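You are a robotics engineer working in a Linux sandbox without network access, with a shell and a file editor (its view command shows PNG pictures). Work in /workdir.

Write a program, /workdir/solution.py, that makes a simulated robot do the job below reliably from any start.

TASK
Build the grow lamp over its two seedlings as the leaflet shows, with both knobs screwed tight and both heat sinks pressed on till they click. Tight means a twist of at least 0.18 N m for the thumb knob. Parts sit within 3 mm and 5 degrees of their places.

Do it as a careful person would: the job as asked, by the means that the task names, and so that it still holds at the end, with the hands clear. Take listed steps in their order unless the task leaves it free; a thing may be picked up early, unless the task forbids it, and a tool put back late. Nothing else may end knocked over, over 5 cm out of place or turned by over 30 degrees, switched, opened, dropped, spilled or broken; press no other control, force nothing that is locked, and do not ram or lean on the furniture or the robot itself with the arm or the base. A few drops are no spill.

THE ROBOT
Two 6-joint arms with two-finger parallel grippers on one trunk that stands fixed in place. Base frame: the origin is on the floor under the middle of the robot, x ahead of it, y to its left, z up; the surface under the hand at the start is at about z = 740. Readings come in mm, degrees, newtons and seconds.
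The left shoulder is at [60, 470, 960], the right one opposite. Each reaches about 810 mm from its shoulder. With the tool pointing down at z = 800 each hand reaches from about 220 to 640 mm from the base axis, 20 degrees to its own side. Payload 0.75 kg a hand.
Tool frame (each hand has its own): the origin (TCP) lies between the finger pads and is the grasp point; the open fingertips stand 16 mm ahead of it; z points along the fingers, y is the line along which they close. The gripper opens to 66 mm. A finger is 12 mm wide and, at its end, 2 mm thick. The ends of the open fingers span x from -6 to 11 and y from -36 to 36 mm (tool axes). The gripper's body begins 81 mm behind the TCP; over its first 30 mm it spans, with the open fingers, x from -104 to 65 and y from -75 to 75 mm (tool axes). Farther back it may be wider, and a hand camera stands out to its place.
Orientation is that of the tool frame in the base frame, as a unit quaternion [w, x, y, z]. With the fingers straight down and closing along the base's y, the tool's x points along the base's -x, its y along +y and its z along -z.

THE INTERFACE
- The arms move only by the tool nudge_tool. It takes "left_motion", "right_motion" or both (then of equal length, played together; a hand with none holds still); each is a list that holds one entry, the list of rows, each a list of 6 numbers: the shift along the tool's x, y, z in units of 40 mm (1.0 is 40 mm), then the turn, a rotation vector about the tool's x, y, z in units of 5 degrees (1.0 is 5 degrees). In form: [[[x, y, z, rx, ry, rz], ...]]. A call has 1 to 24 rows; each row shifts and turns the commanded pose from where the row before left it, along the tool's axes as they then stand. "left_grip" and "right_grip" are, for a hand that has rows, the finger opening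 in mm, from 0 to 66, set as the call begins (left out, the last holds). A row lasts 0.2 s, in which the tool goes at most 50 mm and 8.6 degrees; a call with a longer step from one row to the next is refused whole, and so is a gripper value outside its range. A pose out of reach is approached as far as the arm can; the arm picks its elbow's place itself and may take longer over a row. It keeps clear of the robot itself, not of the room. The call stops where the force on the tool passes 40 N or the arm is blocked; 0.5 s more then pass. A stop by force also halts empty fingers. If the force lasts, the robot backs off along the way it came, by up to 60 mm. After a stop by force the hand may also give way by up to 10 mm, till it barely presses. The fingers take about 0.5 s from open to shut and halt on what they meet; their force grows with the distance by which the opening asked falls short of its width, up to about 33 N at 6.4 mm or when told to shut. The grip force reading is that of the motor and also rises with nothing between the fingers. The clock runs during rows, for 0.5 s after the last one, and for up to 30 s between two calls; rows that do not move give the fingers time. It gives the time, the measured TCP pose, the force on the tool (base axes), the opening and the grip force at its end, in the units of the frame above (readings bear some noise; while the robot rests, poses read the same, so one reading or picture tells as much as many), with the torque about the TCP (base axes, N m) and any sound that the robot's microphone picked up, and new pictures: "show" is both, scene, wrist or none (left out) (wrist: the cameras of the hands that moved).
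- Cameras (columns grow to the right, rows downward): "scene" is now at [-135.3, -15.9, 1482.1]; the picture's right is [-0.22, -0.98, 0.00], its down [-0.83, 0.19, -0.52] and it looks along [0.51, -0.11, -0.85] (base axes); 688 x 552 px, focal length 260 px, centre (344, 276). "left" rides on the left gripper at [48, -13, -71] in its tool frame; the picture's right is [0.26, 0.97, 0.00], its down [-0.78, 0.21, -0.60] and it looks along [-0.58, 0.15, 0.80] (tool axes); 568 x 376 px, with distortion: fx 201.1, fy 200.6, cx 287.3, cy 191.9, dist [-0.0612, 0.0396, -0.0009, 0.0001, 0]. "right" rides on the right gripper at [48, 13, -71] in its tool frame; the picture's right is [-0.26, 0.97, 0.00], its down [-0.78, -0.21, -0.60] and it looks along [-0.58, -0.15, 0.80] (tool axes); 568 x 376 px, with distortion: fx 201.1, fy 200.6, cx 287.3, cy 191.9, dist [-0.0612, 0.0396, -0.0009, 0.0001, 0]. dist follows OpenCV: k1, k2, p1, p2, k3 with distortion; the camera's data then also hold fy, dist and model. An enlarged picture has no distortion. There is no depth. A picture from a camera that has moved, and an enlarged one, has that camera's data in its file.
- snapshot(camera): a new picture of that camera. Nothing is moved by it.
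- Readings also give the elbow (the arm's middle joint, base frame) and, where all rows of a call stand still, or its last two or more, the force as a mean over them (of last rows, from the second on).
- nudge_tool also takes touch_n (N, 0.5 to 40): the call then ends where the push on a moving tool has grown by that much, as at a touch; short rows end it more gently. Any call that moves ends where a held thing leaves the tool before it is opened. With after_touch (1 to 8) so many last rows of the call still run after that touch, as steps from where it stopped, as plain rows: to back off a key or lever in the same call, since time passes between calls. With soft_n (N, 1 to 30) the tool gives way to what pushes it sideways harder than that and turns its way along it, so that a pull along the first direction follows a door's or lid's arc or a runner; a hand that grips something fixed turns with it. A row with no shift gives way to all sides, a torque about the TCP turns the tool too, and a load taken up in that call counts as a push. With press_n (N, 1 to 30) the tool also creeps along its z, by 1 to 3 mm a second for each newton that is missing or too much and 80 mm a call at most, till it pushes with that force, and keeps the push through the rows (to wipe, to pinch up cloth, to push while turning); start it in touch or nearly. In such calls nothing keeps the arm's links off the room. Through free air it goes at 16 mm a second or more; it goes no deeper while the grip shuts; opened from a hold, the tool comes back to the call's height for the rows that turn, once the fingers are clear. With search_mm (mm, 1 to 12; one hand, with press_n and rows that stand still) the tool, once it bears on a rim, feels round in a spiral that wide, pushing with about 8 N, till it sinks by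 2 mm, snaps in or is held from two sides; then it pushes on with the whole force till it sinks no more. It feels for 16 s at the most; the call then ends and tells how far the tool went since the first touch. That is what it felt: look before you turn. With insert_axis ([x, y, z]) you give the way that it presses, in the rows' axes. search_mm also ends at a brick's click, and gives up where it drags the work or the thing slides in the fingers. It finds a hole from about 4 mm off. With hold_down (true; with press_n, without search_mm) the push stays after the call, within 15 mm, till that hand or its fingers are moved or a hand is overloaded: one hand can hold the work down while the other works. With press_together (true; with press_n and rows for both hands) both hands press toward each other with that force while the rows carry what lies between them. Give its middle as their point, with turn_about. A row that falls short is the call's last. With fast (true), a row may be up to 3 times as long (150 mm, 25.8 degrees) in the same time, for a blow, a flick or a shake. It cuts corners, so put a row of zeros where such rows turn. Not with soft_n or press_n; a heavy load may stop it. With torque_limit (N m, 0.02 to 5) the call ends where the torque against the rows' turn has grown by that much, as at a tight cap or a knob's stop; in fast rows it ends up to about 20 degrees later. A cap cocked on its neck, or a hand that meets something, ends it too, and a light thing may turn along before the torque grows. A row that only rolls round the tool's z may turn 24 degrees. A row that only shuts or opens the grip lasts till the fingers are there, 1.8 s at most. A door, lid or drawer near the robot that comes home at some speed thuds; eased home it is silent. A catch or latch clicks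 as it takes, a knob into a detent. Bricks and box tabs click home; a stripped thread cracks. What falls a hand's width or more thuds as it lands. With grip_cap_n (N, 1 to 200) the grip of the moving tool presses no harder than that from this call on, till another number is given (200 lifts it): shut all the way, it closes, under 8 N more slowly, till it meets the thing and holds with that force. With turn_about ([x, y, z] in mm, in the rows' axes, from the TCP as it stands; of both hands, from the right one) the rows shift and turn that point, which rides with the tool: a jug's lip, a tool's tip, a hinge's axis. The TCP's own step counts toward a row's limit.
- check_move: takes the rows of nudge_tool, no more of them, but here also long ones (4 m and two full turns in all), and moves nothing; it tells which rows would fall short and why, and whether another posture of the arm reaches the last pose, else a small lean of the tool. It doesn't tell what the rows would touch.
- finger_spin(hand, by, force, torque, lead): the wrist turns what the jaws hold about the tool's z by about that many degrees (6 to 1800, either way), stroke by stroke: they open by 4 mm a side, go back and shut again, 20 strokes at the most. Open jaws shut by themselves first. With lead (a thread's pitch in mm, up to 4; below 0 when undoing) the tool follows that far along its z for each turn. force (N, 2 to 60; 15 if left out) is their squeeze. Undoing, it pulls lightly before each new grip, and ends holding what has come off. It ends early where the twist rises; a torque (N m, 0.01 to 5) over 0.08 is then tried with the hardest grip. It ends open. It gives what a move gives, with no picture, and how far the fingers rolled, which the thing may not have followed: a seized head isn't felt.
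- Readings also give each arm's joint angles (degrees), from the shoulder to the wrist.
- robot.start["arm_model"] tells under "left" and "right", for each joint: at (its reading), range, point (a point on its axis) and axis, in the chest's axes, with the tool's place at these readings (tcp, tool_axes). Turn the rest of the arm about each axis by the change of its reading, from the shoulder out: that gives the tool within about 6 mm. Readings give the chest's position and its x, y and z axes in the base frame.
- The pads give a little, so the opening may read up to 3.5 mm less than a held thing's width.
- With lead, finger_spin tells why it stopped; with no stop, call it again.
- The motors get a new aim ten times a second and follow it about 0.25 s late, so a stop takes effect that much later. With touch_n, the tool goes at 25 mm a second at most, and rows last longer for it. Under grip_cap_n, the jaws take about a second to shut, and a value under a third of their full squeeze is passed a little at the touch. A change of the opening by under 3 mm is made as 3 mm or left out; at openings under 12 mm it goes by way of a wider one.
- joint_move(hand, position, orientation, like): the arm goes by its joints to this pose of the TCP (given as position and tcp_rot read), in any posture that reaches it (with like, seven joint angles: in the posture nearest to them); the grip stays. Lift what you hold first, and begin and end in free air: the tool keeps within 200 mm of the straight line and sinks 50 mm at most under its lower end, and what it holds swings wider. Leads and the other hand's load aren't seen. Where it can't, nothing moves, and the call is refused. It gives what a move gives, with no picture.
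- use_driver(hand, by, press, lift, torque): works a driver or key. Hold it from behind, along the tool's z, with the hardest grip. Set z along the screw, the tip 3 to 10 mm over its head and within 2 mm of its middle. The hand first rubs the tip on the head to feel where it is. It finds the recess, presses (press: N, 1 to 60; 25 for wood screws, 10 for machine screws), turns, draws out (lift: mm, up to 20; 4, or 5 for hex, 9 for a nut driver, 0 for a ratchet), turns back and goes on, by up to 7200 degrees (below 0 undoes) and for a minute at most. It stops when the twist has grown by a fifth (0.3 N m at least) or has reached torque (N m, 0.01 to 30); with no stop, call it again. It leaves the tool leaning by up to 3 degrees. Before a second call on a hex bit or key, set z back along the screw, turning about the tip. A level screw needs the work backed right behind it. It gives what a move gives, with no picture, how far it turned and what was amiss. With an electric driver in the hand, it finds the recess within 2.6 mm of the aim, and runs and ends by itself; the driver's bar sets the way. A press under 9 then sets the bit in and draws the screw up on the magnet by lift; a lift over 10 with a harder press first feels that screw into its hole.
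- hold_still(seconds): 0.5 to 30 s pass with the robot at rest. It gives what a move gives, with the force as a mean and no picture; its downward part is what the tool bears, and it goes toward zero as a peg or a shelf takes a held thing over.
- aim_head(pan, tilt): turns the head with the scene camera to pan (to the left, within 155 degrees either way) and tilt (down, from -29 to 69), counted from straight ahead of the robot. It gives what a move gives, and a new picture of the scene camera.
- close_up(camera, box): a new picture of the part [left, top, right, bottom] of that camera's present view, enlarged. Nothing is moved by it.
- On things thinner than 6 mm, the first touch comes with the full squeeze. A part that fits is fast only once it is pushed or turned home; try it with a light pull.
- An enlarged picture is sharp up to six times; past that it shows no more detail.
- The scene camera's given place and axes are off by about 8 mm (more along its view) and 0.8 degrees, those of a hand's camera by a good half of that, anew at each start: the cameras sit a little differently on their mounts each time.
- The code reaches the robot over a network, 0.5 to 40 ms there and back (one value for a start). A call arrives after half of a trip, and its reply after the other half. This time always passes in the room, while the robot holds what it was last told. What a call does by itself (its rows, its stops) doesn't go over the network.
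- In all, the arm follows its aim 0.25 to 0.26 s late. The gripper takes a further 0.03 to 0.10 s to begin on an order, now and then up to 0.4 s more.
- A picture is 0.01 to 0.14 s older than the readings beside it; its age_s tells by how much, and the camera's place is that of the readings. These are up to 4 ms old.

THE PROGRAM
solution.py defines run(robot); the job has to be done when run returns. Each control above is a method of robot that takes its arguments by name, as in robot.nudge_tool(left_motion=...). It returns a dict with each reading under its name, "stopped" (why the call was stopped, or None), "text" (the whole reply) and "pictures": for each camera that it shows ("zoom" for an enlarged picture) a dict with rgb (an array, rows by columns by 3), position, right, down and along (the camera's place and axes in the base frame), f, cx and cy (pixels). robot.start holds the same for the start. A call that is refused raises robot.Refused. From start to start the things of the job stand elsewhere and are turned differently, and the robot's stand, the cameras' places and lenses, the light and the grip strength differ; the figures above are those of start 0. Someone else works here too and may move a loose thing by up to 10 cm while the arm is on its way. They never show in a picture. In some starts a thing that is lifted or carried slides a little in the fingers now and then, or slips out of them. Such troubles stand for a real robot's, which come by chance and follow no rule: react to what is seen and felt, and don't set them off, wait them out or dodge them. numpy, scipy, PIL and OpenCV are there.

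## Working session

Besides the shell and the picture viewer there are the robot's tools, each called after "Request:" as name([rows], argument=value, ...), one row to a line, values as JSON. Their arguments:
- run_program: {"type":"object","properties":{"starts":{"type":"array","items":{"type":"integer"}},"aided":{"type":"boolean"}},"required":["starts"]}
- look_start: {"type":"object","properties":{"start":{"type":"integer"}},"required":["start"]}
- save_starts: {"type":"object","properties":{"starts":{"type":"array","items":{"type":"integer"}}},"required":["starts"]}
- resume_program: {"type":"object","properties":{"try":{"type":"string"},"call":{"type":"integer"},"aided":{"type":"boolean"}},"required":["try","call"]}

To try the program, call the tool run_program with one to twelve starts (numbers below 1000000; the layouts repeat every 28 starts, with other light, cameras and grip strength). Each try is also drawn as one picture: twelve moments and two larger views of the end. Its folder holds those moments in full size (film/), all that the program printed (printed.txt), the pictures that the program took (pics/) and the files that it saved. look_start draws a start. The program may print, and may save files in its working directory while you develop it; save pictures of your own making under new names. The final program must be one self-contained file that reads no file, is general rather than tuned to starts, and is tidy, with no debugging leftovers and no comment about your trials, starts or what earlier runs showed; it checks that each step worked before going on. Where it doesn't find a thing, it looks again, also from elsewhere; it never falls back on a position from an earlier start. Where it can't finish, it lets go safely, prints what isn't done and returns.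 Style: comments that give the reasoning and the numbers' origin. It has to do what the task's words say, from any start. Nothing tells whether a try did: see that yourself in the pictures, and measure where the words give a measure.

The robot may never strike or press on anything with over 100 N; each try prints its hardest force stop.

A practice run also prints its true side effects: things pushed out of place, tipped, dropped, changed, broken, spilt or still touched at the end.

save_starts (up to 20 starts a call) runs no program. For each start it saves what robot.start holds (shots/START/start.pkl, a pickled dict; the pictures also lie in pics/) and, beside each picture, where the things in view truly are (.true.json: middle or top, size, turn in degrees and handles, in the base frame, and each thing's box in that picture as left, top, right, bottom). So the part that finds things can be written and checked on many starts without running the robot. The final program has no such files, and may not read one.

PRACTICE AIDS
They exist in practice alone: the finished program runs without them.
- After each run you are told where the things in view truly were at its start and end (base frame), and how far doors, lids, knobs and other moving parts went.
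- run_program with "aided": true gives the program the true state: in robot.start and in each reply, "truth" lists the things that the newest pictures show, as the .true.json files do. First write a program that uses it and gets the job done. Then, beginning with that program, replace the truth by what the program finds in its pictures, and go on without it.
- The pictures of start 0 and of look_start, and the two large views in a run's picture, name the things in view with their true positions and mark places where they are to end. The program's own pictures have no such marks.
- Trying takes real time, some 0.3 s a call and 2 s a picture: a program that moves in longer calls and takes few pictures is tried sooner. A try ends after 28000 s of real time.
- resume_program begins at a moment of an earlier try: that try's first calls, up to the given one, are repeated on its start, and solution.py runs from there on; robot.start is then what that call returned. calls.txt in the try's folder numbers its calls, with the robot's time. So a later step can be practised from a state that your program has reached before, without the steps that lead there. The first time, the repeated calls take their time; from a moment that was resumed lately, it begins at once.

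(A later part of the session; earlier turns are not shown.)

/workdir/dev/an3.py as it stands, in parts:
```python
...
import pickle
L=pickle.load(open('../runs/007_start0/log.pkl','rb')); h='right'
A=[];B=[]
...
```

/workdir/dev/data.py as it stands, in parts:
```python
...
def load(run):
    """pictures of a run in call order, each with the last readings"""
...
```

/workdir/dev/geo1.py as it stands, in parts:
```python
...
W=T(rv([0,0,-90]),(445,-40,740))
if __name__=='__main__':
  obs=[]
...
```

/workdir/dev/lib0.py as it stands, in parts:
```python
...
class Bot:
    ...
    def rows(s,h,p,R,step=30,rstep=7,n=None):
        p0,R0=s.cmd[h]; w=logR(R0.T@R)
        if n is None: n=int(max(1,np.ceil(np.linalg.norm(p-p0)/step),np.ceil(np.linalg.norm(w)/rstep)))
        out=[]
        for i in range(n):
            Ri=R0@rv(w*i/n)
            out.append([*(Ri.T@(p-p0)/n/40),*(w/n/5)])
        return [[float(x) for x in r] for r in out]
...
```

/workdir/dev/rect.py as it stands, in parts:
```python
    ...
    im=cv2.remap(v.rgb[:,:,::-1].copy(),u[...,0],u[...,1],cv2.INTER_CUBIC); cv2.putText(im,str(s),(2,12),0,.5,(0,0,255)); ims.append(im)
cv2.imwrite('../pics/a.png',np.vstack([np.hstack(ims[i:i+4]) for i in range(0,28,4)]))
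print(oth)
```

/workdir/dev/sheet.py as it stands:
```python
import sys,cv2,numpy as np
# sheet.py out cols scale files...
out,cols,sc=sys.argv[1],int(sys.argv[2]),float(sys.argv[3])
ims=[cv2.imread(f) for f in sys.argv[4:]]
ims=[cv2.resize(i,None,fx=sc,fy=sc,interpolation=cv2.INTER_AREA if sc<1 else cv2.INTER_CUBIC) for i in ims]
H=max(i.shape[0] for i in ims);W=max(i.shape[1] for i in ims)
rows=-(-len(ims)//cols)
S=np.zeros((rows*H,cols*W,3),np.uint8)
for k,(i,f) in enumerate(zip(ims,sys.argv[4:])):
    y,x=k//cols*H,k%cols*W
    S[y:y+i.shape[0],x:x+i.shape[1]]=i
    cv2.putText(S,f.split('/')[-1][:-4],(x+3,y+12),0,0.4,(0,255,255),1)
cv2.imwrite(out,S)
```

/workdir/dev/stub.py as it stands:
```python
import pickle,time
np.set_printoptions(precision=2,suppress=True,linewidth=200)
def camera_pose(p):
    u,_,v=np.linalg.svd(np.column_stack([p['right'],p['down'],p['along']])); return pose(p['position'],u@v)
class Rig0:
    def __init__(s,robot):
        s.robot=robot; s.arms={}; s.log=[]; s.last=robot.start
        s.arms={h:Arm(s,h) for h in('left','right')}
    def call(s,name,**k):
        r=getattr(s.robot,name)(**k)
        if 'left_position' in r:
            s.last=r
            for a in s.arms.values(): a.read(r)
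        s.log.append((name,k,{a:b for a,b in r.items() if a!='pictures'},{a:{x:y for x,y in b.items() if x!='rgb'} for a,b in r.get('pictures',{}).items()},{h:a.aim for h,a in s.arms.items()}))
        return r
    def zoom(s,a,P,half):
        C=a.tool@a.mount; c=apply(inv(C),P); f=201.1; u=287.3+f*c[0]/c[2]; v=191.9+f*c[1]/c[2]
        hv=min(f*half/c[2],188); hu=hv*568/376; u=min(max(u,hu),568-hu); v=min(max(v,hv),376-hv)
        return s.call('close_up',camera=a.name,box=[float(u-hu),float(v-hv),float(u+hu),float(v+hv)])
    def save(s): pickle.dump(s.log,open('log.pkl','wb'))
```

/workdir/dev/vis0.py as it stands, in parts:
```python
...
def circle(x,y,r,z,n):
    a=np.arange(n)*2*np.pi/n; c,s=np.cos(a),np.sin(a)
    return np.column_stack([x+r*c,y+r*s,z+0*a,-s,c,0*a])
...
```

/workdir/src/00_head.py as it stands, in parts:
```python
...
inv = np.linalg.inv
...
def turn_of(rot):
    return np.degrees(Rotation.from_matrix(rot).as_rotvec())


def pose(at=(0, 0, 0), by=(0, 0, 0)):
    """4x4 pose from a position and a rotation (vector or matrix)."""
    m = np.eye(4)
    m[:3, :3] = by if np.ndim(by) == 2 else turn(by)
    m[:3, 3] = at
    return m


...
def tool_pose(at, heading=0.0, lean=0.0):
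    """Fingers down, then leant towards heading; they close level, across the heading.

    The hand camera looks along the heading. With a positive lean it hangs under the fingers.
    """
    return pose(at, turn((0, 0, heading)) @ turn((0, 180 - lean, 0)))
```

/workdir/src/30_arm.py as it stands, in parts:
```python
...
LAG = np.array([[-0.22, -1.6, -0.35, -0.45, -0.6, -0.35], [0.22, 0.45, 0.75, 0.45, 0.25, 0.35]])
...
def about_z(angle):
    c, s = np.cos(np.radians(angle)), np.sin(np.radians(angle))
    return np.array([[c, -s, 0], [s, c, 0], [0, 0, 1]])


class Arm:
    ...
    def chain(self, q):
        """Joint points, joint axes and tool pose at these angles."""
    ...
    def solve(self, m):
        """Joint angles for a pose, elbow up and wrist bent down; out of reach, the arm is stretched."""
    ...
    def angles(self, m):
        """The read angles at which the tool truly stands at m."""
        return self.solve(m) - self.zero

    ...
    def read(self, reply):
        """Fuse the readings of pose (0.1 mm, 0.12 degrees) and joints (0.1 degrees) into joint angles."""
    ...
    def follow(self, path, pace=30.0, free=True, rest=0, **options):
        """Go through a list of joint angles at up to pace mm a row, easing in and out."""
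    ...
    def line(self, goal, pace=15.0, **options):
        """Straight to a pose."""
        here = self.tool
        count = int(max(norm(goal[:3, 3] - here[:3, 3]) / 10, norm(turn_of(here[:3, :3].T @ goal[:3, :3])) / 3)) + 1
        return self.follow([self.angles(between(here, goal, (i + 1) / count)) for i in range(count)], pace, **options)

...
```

View /workdir/pics/a.png

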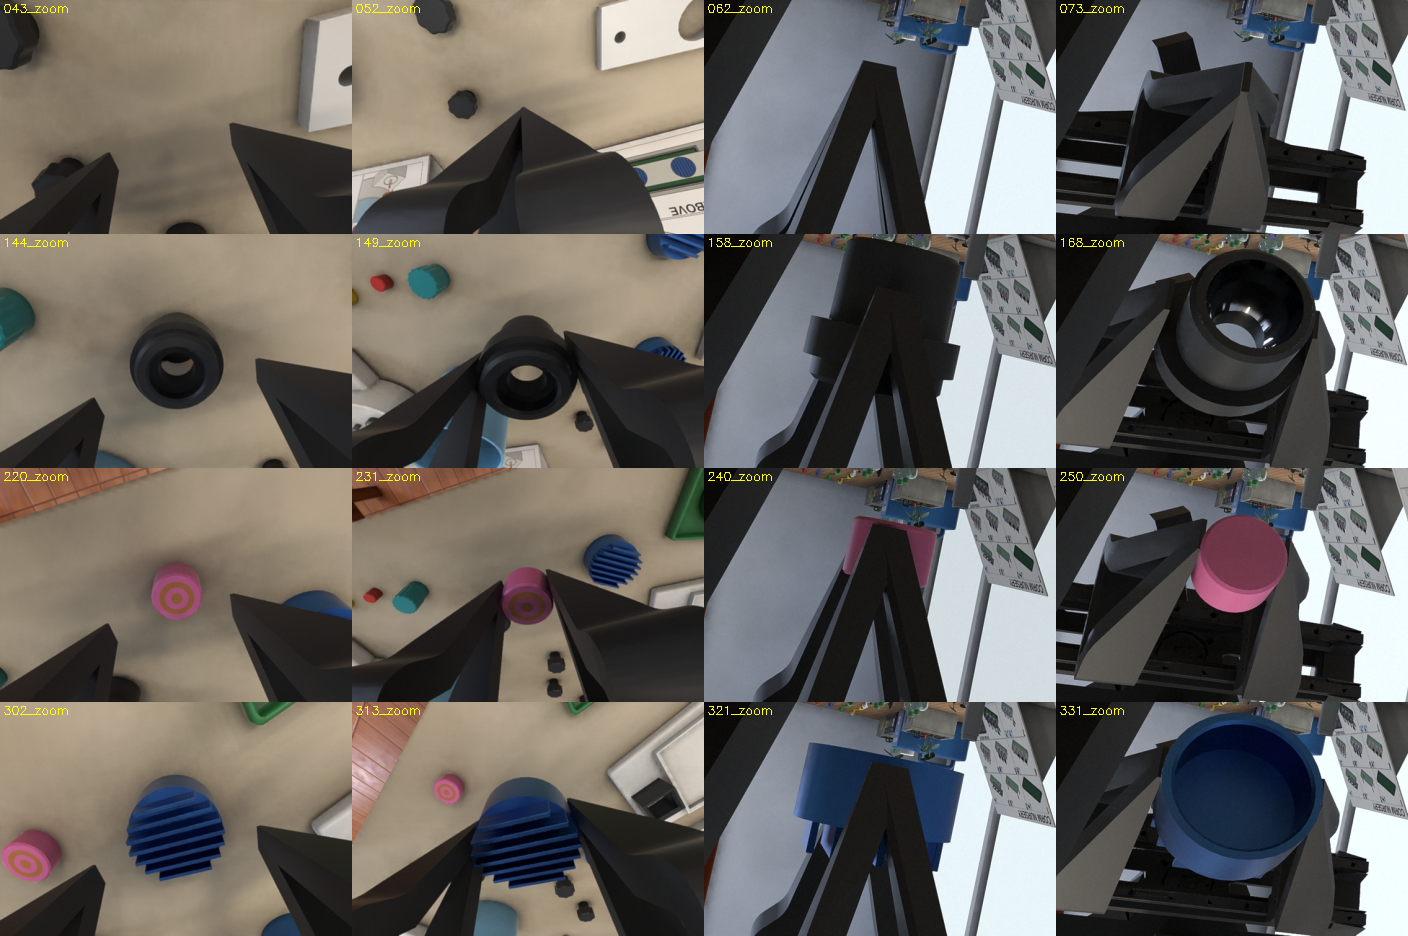

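```bash
cd /workdir; cd runs/008_start0/pics; python3 /workdir/dev/sheet.py /workdir/pics/a.png 4 0.62 $(ls *zoom.png | tail -12)
```

```text
(no output)
```

View /workdir/pics/a.png

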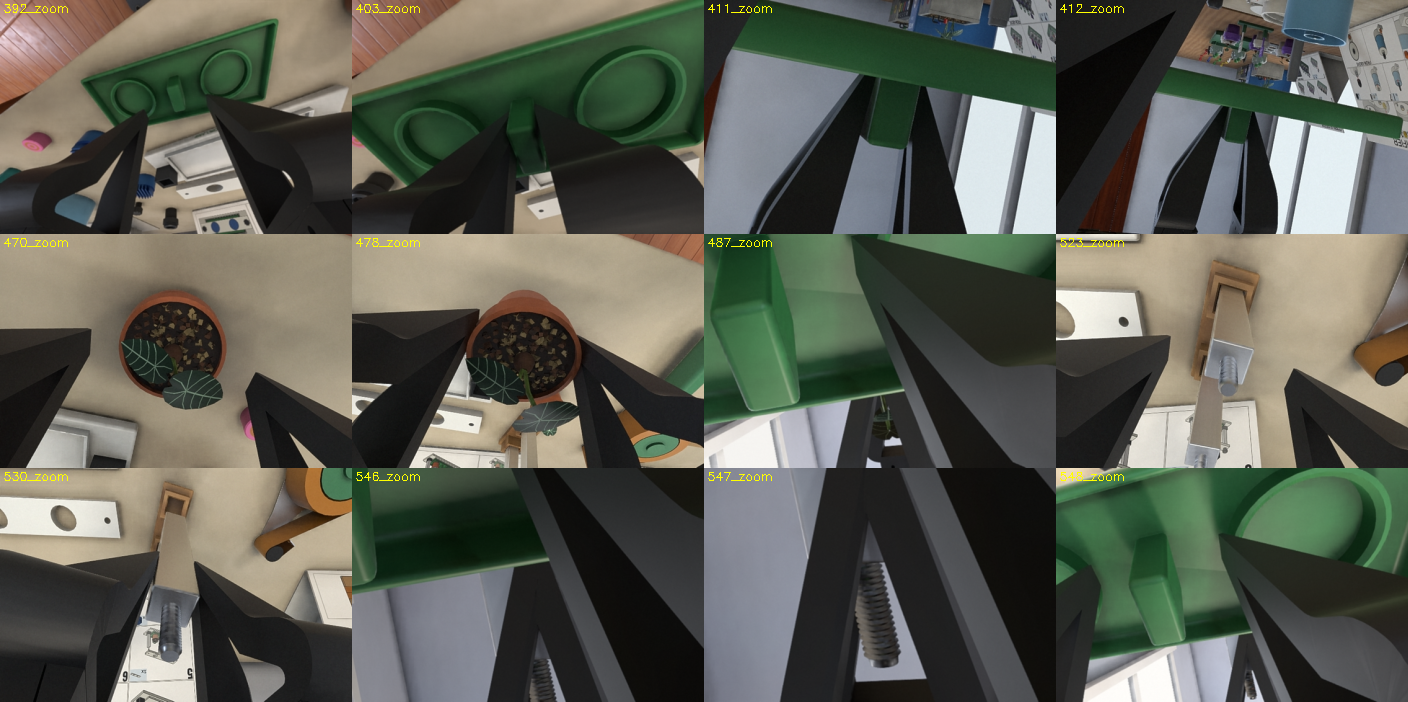

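```bash
cd /workdir
cd dev; cat > an5.py <<'E'
import sys,pickle
exec(open('../src/00_head.py').read()+open('../src/30_arm.py').read()+open('stub.py').read())
class Fake:
    start=pickle.load(open('../shots/0/start.pkl','rb'))
def series(run,h):
    g=Rig0(Fake); a=g.arms[h]; out=[]
    for name,k,r,pics,aims in pickle.load(open(run+'/log.pkl','rb')):
        if 'left_position' not in r: continue
        a.read(r); aim=aims[h].copy(); rows=k.get(h+'_motion',[[]])[0]
        for row in rows: aim=aim@pose(np.array(row[:3])*40,np.array(row[3:])*5)
        out.append((a.q.copy(),a.solve(aim),len(rows),r['time']))
    return out
if __name__=='__main__':
    S=series('../runs/008_start0','right'); im=np.full((800,1350,3),255,np.uint8)
    for j in range(6):
        ox,oy=j%3*450+225,j//3*400+200; sx=[400,100,170,200,200,200][j]
        cv2.line(im,(ox-220,oy),(ox+220,oy),(200,200,200)); cv2.line(im,(ox,oy-190),(ox,oy+190),(200,200,200))
        for t in np.arange(-2,2.1,.5):
            if abs(t*sx)<220: cv2.putText(im,'%.1f'%t,(int(ox+t*sx)-10,oy+190),0,.35,(0,0,0))
        for (q0,c0,n0,t0),(q1,c1,n,t1) in zip(S,S[1:]):
            if 0<n<=2:
                x,y=c1[j]-q0[j],q1[j]-q0[j]
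                if abs(x*sx)<220 and abs(y*sx)<190: cv2.circle(im,(int(ox+x*sx),int(oy-y*sx)),2,(0,0,255) if c1[j]>c0[j] else (255,0,0),-1)
    cv2.imwrite('../pics/a.png',im)
E
python3 an5.py
```

```text
(no output)
```

View /workdir/pics/a.png

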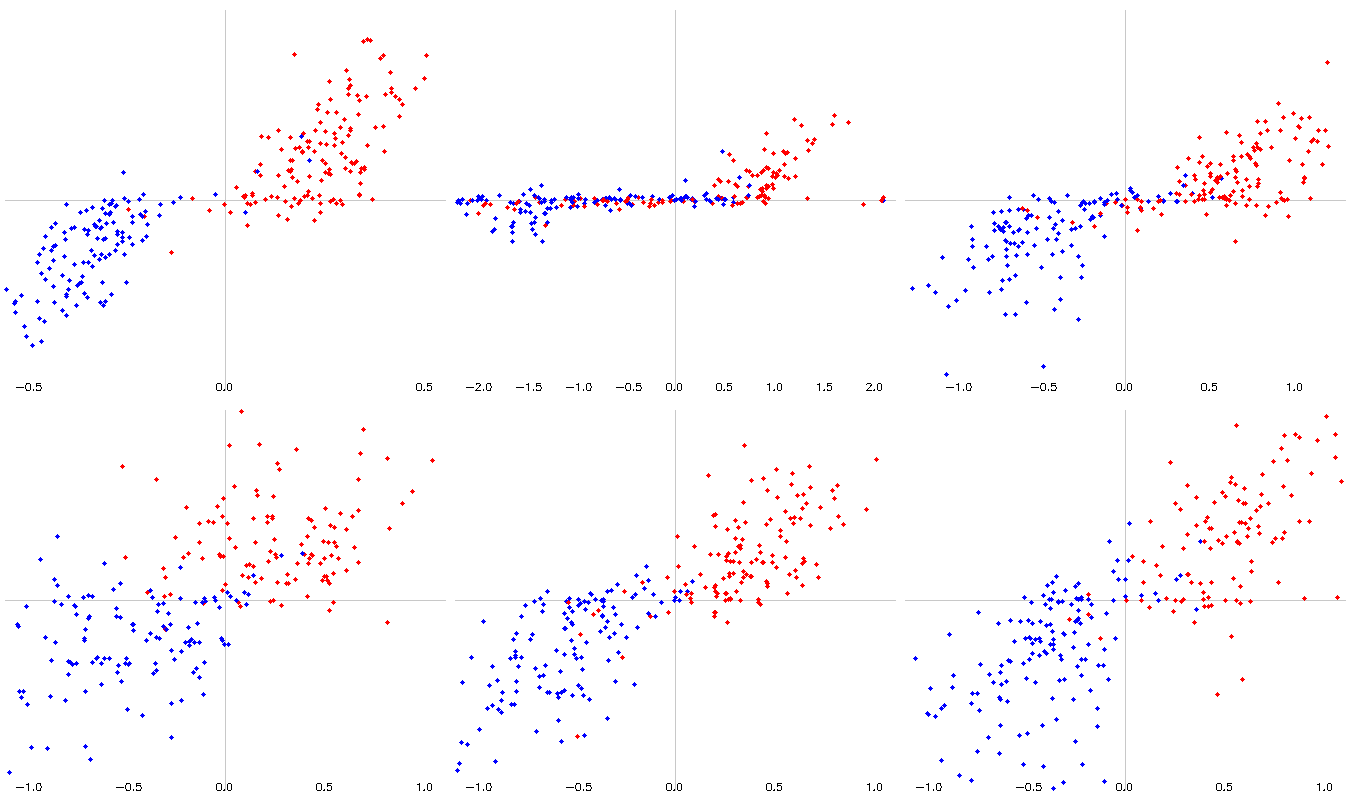

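```bash
cd /workdir/dev; cat > an6.py <<'E'
from an5 import *
S=series('../runs/008_start0','right')
for (q0,c0,n0,t0),(q1,c1,n,t1) in list(zip(S,S[1:]))[20:58]:
    print(n,'%.1f'%(t1-t0),'lead',c1-q0,'moved',q1-q0,'lag',c1-q1)
E
python3 an6.py
```

```text
15 3.5 lead [-19.24  50.82 -48.8    0.02  -2.1  -19.27] moved [-19.02  50.4  -48.45   0.4   -1.82 -19.34] lag [-0.22  0.42 -0.35 -0.38 -0.28  0.07]
2 0.9 lead [-0.13 -1.65  0.79 -0.99 -0.04  0.35] moved [-0.13 -0.02  0.1  -0.03  0.11 -0.11] lag [-0.   -1.63  0.69 -0.96 -0.15  0.46]
2 1.0 lead [ 0.32 -2.21  1.03 -1.52 -0.37  0.79] moved [ 0.09 -0.02  0.43 -0.85 -0.16  0.31] lag [ 0.23 -2.2   0.6  -0.68 -0.21  0.48]
2 0.9 lead [ 0.3  -2.75 -0.65  0.58  0.3  -0.05] moved [ 0.08 -0.46 -0.44  0.99  0.31 -0.19] lag [ 0.22 -2.29 -0.2  -0.42 -0.    0.15]
2 0.9 lead [-0.26 -1.68  0.9  -1.34 -0.47  0.61] moved [-0.09 -0.07  0.57 -0.77 -0.44  0.32] lag [-0.16 -1.61  0.34 -0.57 -0.02  0.3 ]
1 0.7 lead [ 0.32 -0.47 -0.6  -0.01  0.33 -0.09] moved [ 0.09  0.   -0.25  0.42  0.27 -0.07] lag [ 0.22 -0.48 -0.35 -0.43  0.06 -0.03]
1 0.7 lead [-0.26  0.63 -0.42 -0.82 -0.14 -0.24] moved [-0.1   0.13 -0.17 -0.02  0.17 -0.1 ] lag [-0.15  0.5  -0.26 -0.79 -0.31 -0.14]
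7 2.0 lead [ 0.33  4.69  3.72 -1.01 -7.96 -0.2 ] moved [ 0.25  4.15  3.26 -0.5  -7.76 -0.34] lag [ 0.08  0.53  0.46 -0.51 -0.2   0.14]
2 0.9 lead [-0.4   0.48  0.48 -0.03  0.33  0.66] moved [-0.08  0.49 -0.09  0.23  1.01  0.45] lag [-0.32 -0.01  0.57 -0.25 -0.68  0.21]
2 0.9 lead [-0.46 -2.82  0.74 -0.13 -1.06 -0.1 ] moved [-0.3  -0.05  0.    0.38 -0.41 -0.25] lag [-0.17 -2.77  0.73 -0.51 -0.65  0.15]
2 0.9 lead [ 0.33 -3.25  0.89 -0.87 -0.91  0.41] moved [ 0.26 -0.73 -0.01 -0.48 -0.33  0.41] lag [ 0.07 -2.52  0.9  -0.39 -0.58  0.  ]
2 0.9 lead [-0.29 -0.55  1.09 -0.04 -0.63 -0.2 ] moved [-0.14 -0.1   0.49  0.47 -0.46 -0.3 ] lag [-0.15 -0.46  0.6  -0.5  -0.17  0.1 ]
2 1.0 lead [ 0.16  0.91 -0.64 -0.7   0.34  0.08] moved [ 0.1   0.66 -0.67 -0.2   0.49  0.02] lag [ 0.06  0.25  0.03 -0.5  -0.15  0.06]
1 0.9 lead [-0.25 -1.75  1.02 -0.54 -0.36  0.  ] moved [ 0.    0.04  0.43 -0.08 -0.08  0.02] lag [-0.26 -1.8   0.58 -0.46 -0.28 -0.01]
6 1.7 lead [-0.3   4.37  1.25 -0.22 -5.4  -0.1 ] moved [-0.06  3.97  0.76  0.08 -4.81 -0.13] lag [-0.24  0.4   0.49 -0.29 -0.59  0.04]
1 0.8 lead [ 0.12  0.46 -0.19 -0.52 -0.8   0.39] moved [ 0.01  0.18 -0.1   0.08 -0.29  0.04] lag [ 0.11  0.27 -0.1  -0.61 -0.51  0.36]
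1 0.7 lead [ 0.14 -0.6  -0.15 -0.78 -0.52  0.42] moved [ 0.13  0.02 -0.09 -0.37 -0.11  0.36] lag [ 0.01 -0.62 -0.05 -0.41 -0.41  0.07]
1 0.7 lead [-0.38 -1.61  0.36 -0.01  0.01 -0.36] moved [-0.07 -0.03 -0.01  0.22  0.32 -0.25] lag [-0.31 -1.58  0.36 -0.23 -0.31 -0.11]
1 0.7 lead [-0.36 -2.37  0.59 -0.19 -0.72 -0.17] moved [-0.21 -0.    0.    0.46 -0.2  -0.45] lag [-0.15 -2.36  0.59 -0.65 -0.53  0.28]
6 2.1 lead [-0.15 -2.36  0.59 -0.65 -0.53  0.28] moved [-0.02 -0.07  0.04  0.01 -0.02 -0.12] lag [-0.14 -2.29  0.55 -0.67 -0.51  0.39]
10 2.6 lead [  0.31 -11.11  -4.04  -1.1   12.18   0.9 ] moved [ 0.06 -8.87 -3.73 -0.3  12.2   0.42] lag [ 0.25 -2.24 -0.31 -0.8  -0.02  0.48]
17 3.9 lead [ 34.67 -14.93  -1.74  -0.94  14.36  34.76] moved [ 34.61 -12.89  -1.53  -1.22  14.28  34.79] lag [ 0.06 -2.05 -0.21  0.29  0.09 -0.03]
2 0.9 lead [-0.45  0.08  0.1   1.27  0.21 -0.31] moved [-0.12 -0.02 -0.01  0.94  0.02 -0.17] lag [-0.33  0.1   0.11  0.34  0.19 -0.14]
2 1.2 lead [-0.53  0.63  0.48  0.49  0.42 -0.36] moved [-0.26 -0.03  0.2   0.29  0.27 -0.22] lag [-0.27  0.66  0.28  0.2   0.15 -0.13]
2 0.9 lead [ 0.26  1.2  -0.37 -0.15 -0.64 -0.22] moved [ 0.25  0.8  -0.31 -0.21  0.04  0.01] lag [ 0.01  0.39 -0.06  0.06 -0.68 -0.23]
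2 0.9 lead [-0.43 -2.58  0.55  0.31 -0.91 -0.37] moved [-0.15 -0.55  0.13  0.08 -0.53 -0.12] lag [-0.28 -2.03  0.41  0.22 -0.38 -0.25]
2 0.9 lead [ 0.08 -1.3   0.46  0.12  0.56  0.01] moved [-0.01 -0.25  0.25  0.03  0.29 -0.  ] lag [ 0.08 -1.04  0.2   0.09  0.26  0.01]
1 0.7 lead [ 0.13  0.88 -0.34 -0.    0.34  0.31] moved [ 0.17 -0.01  0.02 -0.22  0.11  0.13] lag [-0.04  0.9  -0.36  0.22  0.23  0.18]
24 5.4 lead [ -14.57  -19.83   50.65   84.7   -45.46 -161.48] moved [ -14.18  -18.44   50.21   84.06  -45.42 -160.7 ] lag [-0.39 -1.39  0.44  0.64 -0.03 -0.78]
4 1.3 lead [ -1.45  -2.7    4.16   6.87  -3.36 -12.7 ] moved [ -1.18  -1.29   3.87   6.85  -3.06 -12.74] lag [-0.27 -1.41  0.29  0.02 -0.29  0.04]
2 0.9 lead [-0.    1.73  0.31 -0.18  0.44  0.69] moved [-0.01  0.78  0.19 -0.21  0.19  0.63] lag [0.01 0.95 0.12 0.03 0.25 0.06]
2 1.0 lead [ 0.05  0.06 -0.66 -0.11  0.27 -0.36] moved [ 0.01  0.02 -0.19 -0.47  0.    0.09] lag [ 0.04  0.04 -0.46  0.37  0.27 -0.45]
1 0.7 lead [ 0.06 -0.96 -0.31  0.81  0.28 -1.05] moved [-0.01  0.06 -0.13 -0.11  0.19 -0.29] lag [ 0.06 -1.02 -0.18  0.93  0.08 -0.75]
1 0.7 lead [ 0.1  -1.81  0.32  1.6  -0.54 -0.83] moved [ 0.   -0.3   0.04  1.1  -0.09 -0.88] lag [ 0.1  -1.51  0.29  0.5  -0.45  0.05]
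2 0.9 lead [ 0.13 -0.81  0.47 -0.37 -0.58  0.92] moved [ 0.06  0.01  0.09  0.05 -0.6   0.39] lag [ 0.07 -0.82  0.37 -0.42  0.02  0.53]
2 1.0 lead [-0.31 -0.2   0.41 -1.47  0.64  0.8 ] moved [-0.07 -0.06  0.14 -0.97  0.21  0.34] lag [-0.24 -0.15  0.26 -0.5   0.43  0.46]
24 5.3 lead [ 14.74  19.81 -52.78 -87.1   46.96 166.61] moved [ 14.73  19.41 -52.76 -87.22  47.08 166.38] lag [ 0.01  0.4  -0.02  0.13 -0.12  0.23]
4 1.3 lead [ 0.62  1.18 -2.19 -3.47  1.82  7.13] moved [ 0.55  0.82 -2.12 -3.54  1.78  6.69] lag [ 0.07  0.36 -0.07  0.07  0.03  0.44]
```

```bash
cd /workdir; cat > dev/e5.py <<'E'
def both(g,aims):
    k={}
    for h,A in aims.items():
        a=g.arms[h]; rows=[]
        for q in A:
            m=a.chain(q)[2]; st=inv(a.aim)@m; a.aim=m
            rows.append([*map(float,st[:3,3]/40),*map(float,turn_of(st[:3,:3])/5)])
        k[h+'_motion']=[rows]
    g.call('nudge_tool',**k)
def run(robot):
    g=Rig0(robot); L,R=g.arms['left'],g.arms['right']; out=[]
    R.follow([R.angles(tool_pose((440,-100,930)))]); L.follow([L.angles(tool_pose((400,220,990),-40,25))])
    rng=np.random.default_rng(0)
    d=np.ones(6)
    for rep in range(8):
      for n in (1,3,8):
        for k in range(2):
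            d=-d*np.array([1,1,1,1,1,1]) if rep+n+k>1 else np.array([1,1,-1,1,-1,1.])
            for stage,(nn,dq) in enumerate(((n,None),(1,0.12),(1,0.0))):
                A={};q0={}
                for h,a in g.arms.items():
                    c=a.solve(a.aim); q0[h]=a.q
                    t=a.q+np.where(d>0,LAG[1],LAG[0])+0.4*d if dq is None else c+dq*d
                    A[h]=[c+(t-c)*(i+1)/nn for i in range(nn)]
                both(g,A)
                for h,a in g.arms.items(): out.append((h,n,stage,d.copy(),a.q-q0[h],a.solve(a.aim)-a.q))
    pickle.dump(out,open('id.pkl','wb'))
E
cat src/00_head.py src/30_arm.py dev/stub.py dev/e5.py > solution.py
```

```text
(no output)
```

Request:
run_program(starts=[1,2])

```text
start 1: the program ran to its end; ended at 139 s after 146 calls; force stops 0; side effects: none; picture: runs/009_start1/film.png
truly, at the start (base frame, mm): lamp base middle [452.0, 69.0, 759.0], turned -89.0 degrees; pot saucer middle [332.0, 22.0, 757.0], turned -94.0 degrees; lamp bar middle [560.0, 70.0, 747.0], turned -93.0 degrees; square post middle [506.0, 252.0, 832.0], turned -86.0 degrees; seedling pot middle [579.0, 323.0, 780.0], turned 5.0 degrees; lamp shade middle [612.0, -265.0, 762.0], turned -177.0 degrees; light module middle [338.0, 357.0, 749.0], turned 132.0 degrees; square post middle [572.0, 256.0, 832.0], turned -86.0 degrees; seedling pot middle [313.0, 215.0, 780.0], turned 146.0 degrees; lamp shade middle [363.0, -255.0, 762.0], turned 131.0 degrees; light module middle [360.0, -156.0, 749.0], turned 130.0 degrees; thumb knob middle [578.0, -131.0, 753.0], turned 29.0 degrees; heat sink middle [463.0, -161.0, 755.0], turned 65.0 degrees; thumb knob middle [647.0, -193.0, 753.0], turned -163.0 degrees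; heat sink middle [289.0, -121.0, 755.0], turned 81.0 degrees; filter cartridge middle [325.0, -352.0, 756.0], turned 90.0 degrees
truly, at the end (base frame, mm): lamp base middle [452.0, 69.0, 759.0], turned -89.0 degrees; pot saucer middle [332.0, 22.0, 757.0], turned -94.0 degrees; lamp bar middle [560.0, 70.0, 747.0], turned -93.0 degrees; square post middle [506.0, 252.0, 832.0], turned -86.0 degrees; seedling pot middle [579.0, 323.0, 780.0], turned 5.0 degrees; lamp shade middle [612.0, -265.0, 762.0], turned -177.0 degrees; light module middle [338.0, 357.0, 749.0], turned 132.0 degrees; square post middle [572.0, 256.0, 832.0], turned -86.0 degrees; seedling pot middle [313.0, 215.0, 780.0], turned 146.0 degrees; lamp shade middle [363.0, -255.0, 762.0], turned 131.0 degrees; light module middle [360.0, -156.0, 749.0], turned 130.0 degrees; thumb knob middle [578.0, -131.0, 753.0], turned 29.0 degrees; heat sink middle [463.0, -161.0, 755.0], turned 65.0 degrees; thumb knob middle [647.0, -193.0, 753.0], turned -163.0 degrees; heat sink middle [289.0, -121.0, 755.0], turned 81.0 degrees; humidifier tank middle [485.0, -382.0, 790.0], turned 90.0 degrees

start 2: the program ran to its end; ended at 143 s after 146 calls; force stops 0; side effects: none; picture: runs/009_start2/film.png
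truly, at the start (base frame, mm): lamp base middle [439.0, -19.0, 759.0], turned -89.0 degrees; pot saucer middle [327.0, -31.0, 757.0], turned -88.0 degrees; lamp bar middle [574.0, -6.0, 747.0], turned -88.0 degrees; square post middle [523.0, 194.0, 832.0], turned -64.0 degrees; seedling pot middle [305.0, 125.0, 780.0], turned 47.0 degrees; lamp shade middle [559.0, -379.0, 762.0], turned -19.0 degrees; light module middle [337.0, 197.0, 749.0], turned 146.0 degrees; square post middle [583.0, 223.0, 832.0], turned -64.0 degrees; seedling pot middle [425.0, 212.0, 780.0], turned 4.0 degrees; lamp shade middle [331.0, -265.0, 762.0], turned -18.0 degrees; light module middle [319.0, -203.0, 749.0], turned 109.0 degrees; thumb knob middle [580.0, -311.0, 753.0], turned 6.0 degrees; heat sink middle [410.0, -212.0, 755.0], turned 25.0 degrees; thumb knob middle [556.0, -193.0, 753.0], turned -101.0 degrees; heat sink middle [442.0, -300.0, 755.0], turned -99.0 degrees; filter cartridge middle [325.0, -452.0, 756.0], turned 90.0 degrees
truly, at the end (base frame, mm): lamp base middle [439.0, -19.0, 759.0], turned -89.0 degrees; pot saucer middle [327.0, -31.0, 757.0], turned -88.0 degrees; lamp bar middle [574.0, -6.0, 747.0], turned -88.0 degrees; square post middle [523.0, 194.0, 832.0], turned -64.0 degrees; seedling pot middle [305.0, 125.0, 780.0], turned 47.0 degrees; lamp shade middle [559.0, -379.0, 762.0], turned -19.0 degrees; light module middle [337.0, 197.0, 749.0], turned 146.0 degrees; square post middle [583.0, 223.0, 832.0], turned -64.0 degrees; seedling pot middle [425.0, 212.0, 780.0], turned 4.0 degrees; lamp shade middle [331.0, -265.0, 762.0], turned -18.0 degrees; light module middle [319.0, -203.0, 749.0], turned 109.0 degrees; thumb knob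 middle [580.0, -311.0, 753.0], turned 6.0 degrees; heat sink middle [410.0, -212.0, 755.0], turned 25.0 degrees; thumb knob middle [556.0, -193.0, 753.0], turned -101.0 degrees; heat sink middle [442.0, -300.0, 755.0], turned -99.0 degrees; lamp leaflet middle [737.0, -121.0, 873.0], turned -93.0 degrees
```

```bash
cd /workdir; python3 - <<'E'
import pickle,numpy as np
np.set_printoptions(precision=2,suppress=True,linewidth=200)
for run,h in(('009_start1','right'),('009_start2','left')):
  O=pickle.load(open(f'runs/{run}/id.pkl','rb'))
  for n in(1,3,8):
    for st in(0,1,2):
        X=[o for o in O if o[:3]==(h,n,st)]
        p=np.array([o[5] for o in X if o[3][0]>0]); m=np.array([o[5] for o in X if o[3][0]<0]); mv=np.array([o[4]*o[3] for o in X])
        print(h,n,st,'half',np.abs(p.mean(0)-m.mean(0))/2,'sd',(p.std(0)+m.std(0))/2,'moved',mv.mean(0),mv.std(0) if st else (p.mean(0)+m.mean(0))/2)
E
```

```text
right 1 0 half [0.13 1.25 0.53 0.24 0.17 0.3 ] sd [0.04 0.08 0.16 0.06 0.14 0.12] moved [0.49 0.17 0.42 0.61 0.65 0.45] [ 0.05 -0.73  0.43 -0.14 -0.32 -0.1 ]
right 1 1 half [0.12 1.21 0.42 0.24 0.14 0.24] sd [0.05 0.09 0.15 0.06 0.07 0.11] moved [0.13 0.16 0.24 0.12 0.15 0.17] [0.07 0.12 0.21 0.13 0.21 0.13]
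right 1 2 half [0.11 1.15 0.33 0.21 0.12 0.2 ] sd [0.04 0.07 0.12 0.08 0.08 0.15] moved [0.02 0.06 0.09 0.02 0.01 0.04] [0.02 0.08 0.1  0.06 0.03 0.11]
right 3 0 half [0.15 1.25 0.49 0.2  0.22 0.25] sd [0.09 0.1  0.17 0.13 0.19 0.16] moved [0.47 0.17 0.46 0.65 0.6  0.5 ] [ 0.11 -0.63  0.21 -0.22 -0.2   0.04]
right 3 1 half [0.13 1.17 0.34 0.2  0.17 0.13] sd [0.05 0.11 0.18 0.11 0.22 0.15] moved [0.14 0.2  0.27 0.11 0.18 0.25] [0.07 0.11 0.16 0.16 0.24 0.13]
right 3 2 half [0.12 1.15 0.32 0.19 0.14 0.12] sd [0.05 0.12 0.19 0.12 0.22 0.15] moved [0.01 0.02 0.02 0.02 0.03 0.01] [0.01 0.02 0.03 0.03 0.03 0.03]
right 8 0 half [0.12 1.24 0.4  0.19 0.09 0.2 ] sd [0.06 0.09 0.2  0.1  0.18 0.15] moved [0.5  0.19 0.55 0.66 0.73 0.55] [ 0.09 -0.69  0.24 -0.13 -0.23  0.03]
right 8 1 half [0.09 1.14 0.3  0.27 0.16 0.16] sd [0.06 0.13 0.25 0.14 0.18 0.11] moved [0.15 0.21 0.22 0.04 0.05 0.16] [0.06 0.13 0.21 0.11 0.12 0.13]
right 8 2 half [0.08 1.12 0.27 0.27 0.14 0.16] sd [0.06 0.12 0.24 0.14 0.18 0.11] moved [0.01 0.03 0.03 0.   0.02 0.  ] [0.01 0.03 0.04 0.02 0.05 0.02]
left 1 0 half [0.1  0.92 0.43 0.17 0.26 0.08] sd [0.12 0.09 0.09 0.12 0.19 0.21] moved [0.52 0.51 0.52 0.68 0.57 0.67] [ 0.34 -0.18 -0.01 -0.62 -0.34  0.49]
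left 1 1 half [0.01 0.86 0.35 0.22 0.2  0.07] sd [0.09 0.09 0.09 0.15 0.16 0.18] moved [0.21 0.18 0.19 0.07 0.17 0.28] [0.09 0.07 0.08 0.19 0.12 0.25]
left 1 2 half [0.02 0.82 0.31 0.22 0.19 0.1 ] sd [0.09 0.1  0.08 0.15 0.16 0.17] moved [0.02 0.04 0.05 0.   0.02 0.02] [0.03 0.04 0.03 0.03 0.03 0.04]
left 3 0 half [0.09 0.89 0.39 0.12 0.27 0.07] sd [0.12 0.08 0.1  0.17 0.19 0.23] moved [0.53 0.53 0.56 0.73 0.55 0.68] [ 0.3  -0.13 -0.   -0.61 -0.39  0.3 ]
left 3 1 half [0.06 0.85 0.34 0.17 0.29 0.02] sd [0.09 0.09 0.07 0.22 0.17 0.23] moved [0.15 0.16 0.16 0.07 0.1  0.17] [0.1  0.06 0.08 0.16 0.11 0.23]
left 3 2 half [0.04 0.82 0.3  0.17 0.26 0.01] sd [0.09 0.1  0.08 0.23 0.17 0.23] moved [0.02 0.03 0.04 0.   0.03 0.01] [0.02 0.03 0.02 0.03 0.03 0.04]
left 8 0 half [0.01 0.9  0.39 0.22 0.18 0.08] sd [0.06 0.09 0.14 0.24 0.19 0.25] moved [0.63 0.52 0.56 0.63 0.65 0.83] [ 0.34 -0.15  0.04 -0.67 -0.43  0.38]
left 8 1 half [0.05 0.84 0.36 0.18 0.22 0.05] sd [0.07 0.11 0.13 0.18 0.16 0.23] moved [ 0.06  0.18  0.15  0.15  0.08 -0.  ] [0.05 0.12 0.14 0.23 0.08 0.14]
left 8 2 half [0.03 0.8  0.3  0.18 0.22 0.03] sd [0.08 0.11 0.13 0.18 0.16 0.23] moved [0.01 0.04 0.06 0.   0.   0.01] [0.03 0.04 0.04 0.01 0.02 0.02]
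```

```bash
cd /workdir; python3 - <<'E'
import pickle,numpy as np
np.set_printoptions(precision=2,suppress=True,linewidth=200,floatmode='fixed',sign=' ')
O=[o for o in pickle.load(open(f'runs/009_start2/id.pkl','rb')) if o[0]=='left']
for i in range(0,72,3): print(O[i][1],int(O[i][3][0]),'lag0',O[i][5],'moved1',O[i+1][4]*O[i][3],'lag2',O[i+2][5])
E
```

```text
1 1 lag0 [ 0.28  0.78 -0.45 -0.48 -0.36  0.40] moved1 [ 0.07  0.15  0.13  0.32  0.19 -0.25] lag2 [ 0.31  0.73 -0.40 -0.66 -0.30  0.69]
1 -1 lag0 [-0.02 -1.19  0.36 -0.53  0.24 -0.27] moved1 [ 0.29  0.22  0.21 -0.02  0.38  0.81] lag2 [ 0.18 -1.07  0.26 -0.72 -0.14  0.51]
3 1 lag0 [ 0.27  0.86 -0.54 -0.53 -0.45  0.34] moved1 [ 0.05  0.16  0.16  0.44  0.26 -0.00] lag2 [ 0.35  0.79 -0.47 -0.88 -0.28  0.46]
3 -1 lag0 [ 0.01 -1.16  0.32 -0.54  0.21 -0.13] moved1 [ 0.19  0.26  0.19  0.03  0.10  0.30] lag2 [ 0.09 -1.00  0.17 -0.65  0.15  0.06]
8 1 lag0 [ 0.28  0.81 -0.42 -0.45 -0.40  0.51] moved1 [ 0.11  0.18  0.20 -0.00  0.00  0.21] lag2 [ 0.20  0.67 -0.24 -0.32 -0.52  0.36]
8 -1 lag0 [ 0.24 -1.10  0.18 -1.04  0.21  0.65] moved1 [ 0.09  0.13  0.05  0.16  0.24 -0.01] lag2 [ 0.22 -1.07  0.23 -1.00  0.09  0.52]
1 1 lag0 [ 0.31  0.72 -0.36 -0.36 -0.54  0.43] moved1 [ 0.15  0.21  0.16  0.39  0.29  0.19] lag2 [ 0.29  0.62 -0.28 -0.70 -0.36  0.35]
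1 -1 lag0 [ 0.17 -1.23  0.40 -0.90  0.11  0.67] moved1 [ 0.25  0.19  0.18 -0.02  0.05  0.28] lag2 [ 0.31 -1.15  0.30 -1.05  0.20  0.83]
3 1 lag0 [ 0.44  0.73 -0.35 -0.62 -0.69  0.55] moved1 [ 0.13  0.19  0.21  0.27  0.18 -0.01] lag2 [ 0.41  0.62 -0.20 -0.76 -0.64  0.67]
3 -1 lag0 [-0.06 -0.98  0.18 -0.43  0.30 -0.30] moved1 [ 0.34  0.06 -0.01 -0.14  0.41  0.87] lag2 [ 0.16 -1.02  0.28 -0.69  0.01  0.46]
8 1 lag0 [ 0.32  0.79 -0.35 -0.47 -0.44  0.31] moved1 [ 0.15  0.28  0.14  0.02  0.09  0.00] lag2 [ 0.27  0.62 -0.29 -0.36 -0.47  0.43]
8 -1 lag0 [ 0.31 -1.27  0.60 -1.05 -0.35  0.56] moved1 [ 0.03  0.48  0.53  0.30  0.01  0.06] lag2 [ 0.22 -0.91  0.16 -0.87 -0.25  0.51]
1 1 lag0 [ 0.29  0.78 -0.41 -0.23 -0.56  0.43] moved1 [ 0.08  0.10  0.08  0.50  0.27 -0.09] lag2 [ 0.33  0.80 -0.43 -0.62 -0.41  0.68]
1 -1 lag0 [ 0.31 -1.05  0.32 -0.83 -0.04  0.70] moved1 [ 0.22  0.06  0.08 -0.14  0.10  0.29] lag2 [ 0.40 -1.08  0.33 -1.09 -0.01  0.87]
3 1 lag0 [ 0.46  0.78 -0.46 -0.51 -0.56  0.44] moved1 [ 0.22  0.19  0.16  0.01  0.07  0.10] lag2 [ 0.30  0.70 -0.40 -0.41 -0.52  0.38]
3 -1 lag0 [ 0.20 -1.10  0.36 -0.89 -0.04  0.48] moved1 [ 0.25  0.12  0.15 -0.01  0.03  0.32] lag2 [ 0.33 -1.01  0.25 -1.02 -0.01  0.68]
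8 1 lag0 [ 0.29  0.57 -0.22 -0.49 -0.71  0.38] moved1 [ 0.00  0.02  0.05  0.08  0.10 -0.02] lag2 [ 0.37  0.50 -0.11 -0.44 -0.68  0.51]
8 -1 lag0 [ 0.44 -1.05  0.46 -0.85 -0.20  0.76] moved1 [ 0.03  0.01  0.22 -0.03  0.02  0.01] lag2 [ 0.36 -1.12  0.32 -1.01 -0.08  0.65]
1 1 lag0 [ 0.41  0.77 -0.46 -0.31 -0.52  0.64] moved1 [ 0.14  0.21  0.20  0.03  0.03  0.21] lag2 [ 0.27  0.60 -0.31 -0.21 -0.55  0.45]
1 -1 lag0 [ 0.33 -1.11  0.46 -0.86 -0.13  0.63] moved1 [ 0.11  0.15  0.14  0.02  0.07  0.10] lag2 [ 0.39 -0.98  0.31 -0.98 -0.09  0.70]
3 1 lag0 [ 0.45  0.79 -0.50 -0.75 -0.55  0.58] moved1 [ 0.07  0.24  0.21  0.02  0.09  0.01] lag2 [ 0.47  0.66 -0.38 -0.66 -0.53  0.69]
3 -1 lag0 [ 0.31 -1.07  0.39 -0.87 -0.07  0.59] moved1 [ 0.06  0.13  0.24 -0.03 -0.03  0.16] lag2 [ 0.26 -1.05  0.24 -1.01  0.07  0.63]
8 1 lag0 [ 0.37  0.71 -0.51 -0.85 -0.65  0.69] moved1 [ 0.06  0.27  0.37 -0.02  0.02  0.10] lag2 [ 0.42  0.52 -0.20 -0.71 -0.75  0.70]
8 -1 lag0 [ 0.36 -1.02  0.31 -1.03 -0.15  0.52] moved1 [ 0.20  0.10  0.10  0.03  0.09  0.13] lag2 [ 0.44 -1.02  0.30 -1.11 -0.13  0.53]
```

```bash
cd /workdir/dev; cat > an7.py <<'E'
from an5 import *
np.set_printoptions(precision=2,suppress=True,linewidth=200,floatmode='fixed',sign=' ')
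g=Rig0(Fake)
for run,h,m in(('009_start1','right',tool_pose((440,-100,930))),('009_start2','left',tool_pose((400,220,990),-40,25))):
  a=g.arms[h]; q=a.solve(m); pts,ax,M=a.chain(q); Rz=about_z(a.sign*q[0])
  J=np.vstack([Rz.T@np.radians(np.cross(ax,M[:3,3]-pts).T),Rz.T@ax.T]); print(J[:3])
  O=[o for o in pickle.load(open(f'../runs/{run}/id.pkl','rb')) if o[0]==h]
  for n in(1,3,8):
    for st in(0,1,2):
        X=[o for o in O if o[1:3]==(n,st)]
        p=np.array([J@o[5] for o in X if o[3][0]>0]); m=np.array([J@o[5] for o in X if o[3][0]<0])
        print(h,n,st,'half',(p.mean(0)-m.mean(0))/2,'sd',(p.std(0)+m.std(0))/2,'mid',(p.mean(0)+m.mean(0))/2)
E
python3 an7.py
```

```text
[[ 0.00 -0.52 -4.01  0.00 -3.49 -0.00]
 [ 9.26 -0.00 -0.00  3.47 -0.00 -0.00]
 [ 0.00 -9.26 -5.21 -0.00 -0.00 -0.00]]
right 1 0 half [ 2.08  2.03 -8.81  0.24  0.55 -0.19] sd [ 0.38  0.42  0.48  0.06  0.11  0.14] mid [-0.23 -0.05  4.47 -0.14 -0.62  0.16]
right 1 1 half [ 1.52  1.95 -9.03  0.23  0.66 -0.14] sd [ 0.50  0.52  0.42  0.06  0.08  0.09] mid [-0.23  0.12  4.52 -0.24 -0.53  0.20]
right 1 2 half [ 1.15  1.73 -8.96  0.21  0.70 -0.12] sd [ 0.45  0.52  0.36  0.08  0.09  0.13] mid [-0.09  0.21  4.40 -0.22 -0.53  0.18]
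right 3 0 half [ 2.07  2.04 -9.07  0.20  0.54 -0.13] sd [ 0.35  0.48  0.39  0.12  0.13  0.19] mid [ 0.16  0.23  4.75 -0.22 -0.62  0.09]
right 3 1 half [ 1.31  1.92 -9.10  0.20  0.67 -0.02] sd [ 0.63  0.49  0.49  0.11  0.19  0.18] mid [-0.09  0.13  4.74 -0.24 -0.57  0.07]
right 3 2 half [ 1.14  1.73 -9.03  0.19  0.70 -0.02] sd [ 0.59  0.48  0.44  0.12  0.18  0.17] mid [-0.12  0.19  4.70 -0.23 -0.56  0.06]
right 8 0 half [ 1.26  1.78 -9.37  0.19  0.75 -0.10] sd [ 0.64  0.50  0.62  0.10  0.17  0.18] mid [ 0.21  0.38  5.10 -0.13 -0.68  0.07]
right 8 1 half [ 1.17  1.76 -9.03  0.27  0.68 -0.10] sd [ 0.70  0.32  0.58  0.14  0.15  0.15] mid [-0.27  0.41  4.79 -0.16 -0.59  0.14]
right 8 2 half [ 1.00  1.64 -8.91  0.27  0.70 -0.11] sd [ 0.74  0.30  0.47  0.14  0.14  0.15] mid [-0.30  0.38  4.65 -0.16 -0.56  0.13]
[[-0.12  0.52 -4.74  0.04 -3.16  0.00]
 [-7.36  0.00 -0.00 -2.57 -0.11 -0.00]
 [ 0.00 -7.36 -6.46  0.11 -1.47  0.00]]
left 1 0 half [ 3.31 -1.15 -3.60 -0.20  0.24  0.04] sd [ 0.51  0.69  0.65  0.08  0.12  0.14] mid [ 0.96 -0.87  1.80  0.39 -0.51 -0.07]
left 1 1 half [ 2.78 -0.58 -3.70 -0.18  0.30  0.00] sd [ 0.59  0.61  0.52  0.10  0.12  0.15] mid [ 0.95 -0.79  1.70  0.48 -0.49 -0.06]
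left 1 2 half [ 2.48 -0.41 -3.75 -0.16  0.32  0.00] sd [ 0.57  0.54  0.56  0.11  0.13  0.16] mid [ 0.95 -0.75  1.72  0.49 -0.49 -0.07]
left 3 0 half [ 3.17 -0.92 -3.64 -0.15  0.23  0.03] sd [ 0.36  0.67  0.53  0.08  0.10  0.10] mid [ 1.14 -0.64  1.49  0.46 -0.52 -0.20]
left 3 1 half [ 2.99 -0.82 -3.60 -0.17  0.22  0.03] sd [ 0.39  0.64  0.58  0.14  0.12  0.13] mid [ 1.09 -0.71  1.57  0.47 -0.51 -0.14]
left 3 2 half [ 2.68 -0.69 -3.69 -0.16  0.26  0.03] sd [ 0.36  0.63  0.65  0.15  0.11  0.13] mid [ 1.09 -0.66  1.54  0.47 -0.50 -0.14]
left 8 0 half [ 2.89 -0.46 -3.84 -0.17  0.33  0.02] sd [ 0.41  0.57  0.74  0.16  0.13  0.17] mid [ 1.03 -0.71  1.42  0.48 -0.53 -0.17]
left 8 1 half [ 2.85 -0.80 -3.50 -0.19  0.26  0.06] sd [ 0.51  0.52  0.76  0.11  0.10  0.17] mid [ 1.15 -0.79  1.43  0.46 -0.54 -0.17]
left 8 2 half [ 2.53 -0.70 -3.61 -0.18  0.28  0.06] sd [ 0.53  0.57  0.72  0.11  0.09  0.17] mid [ 1.07 -0.73  1.46  0.46 -0.53 -0.16]
```

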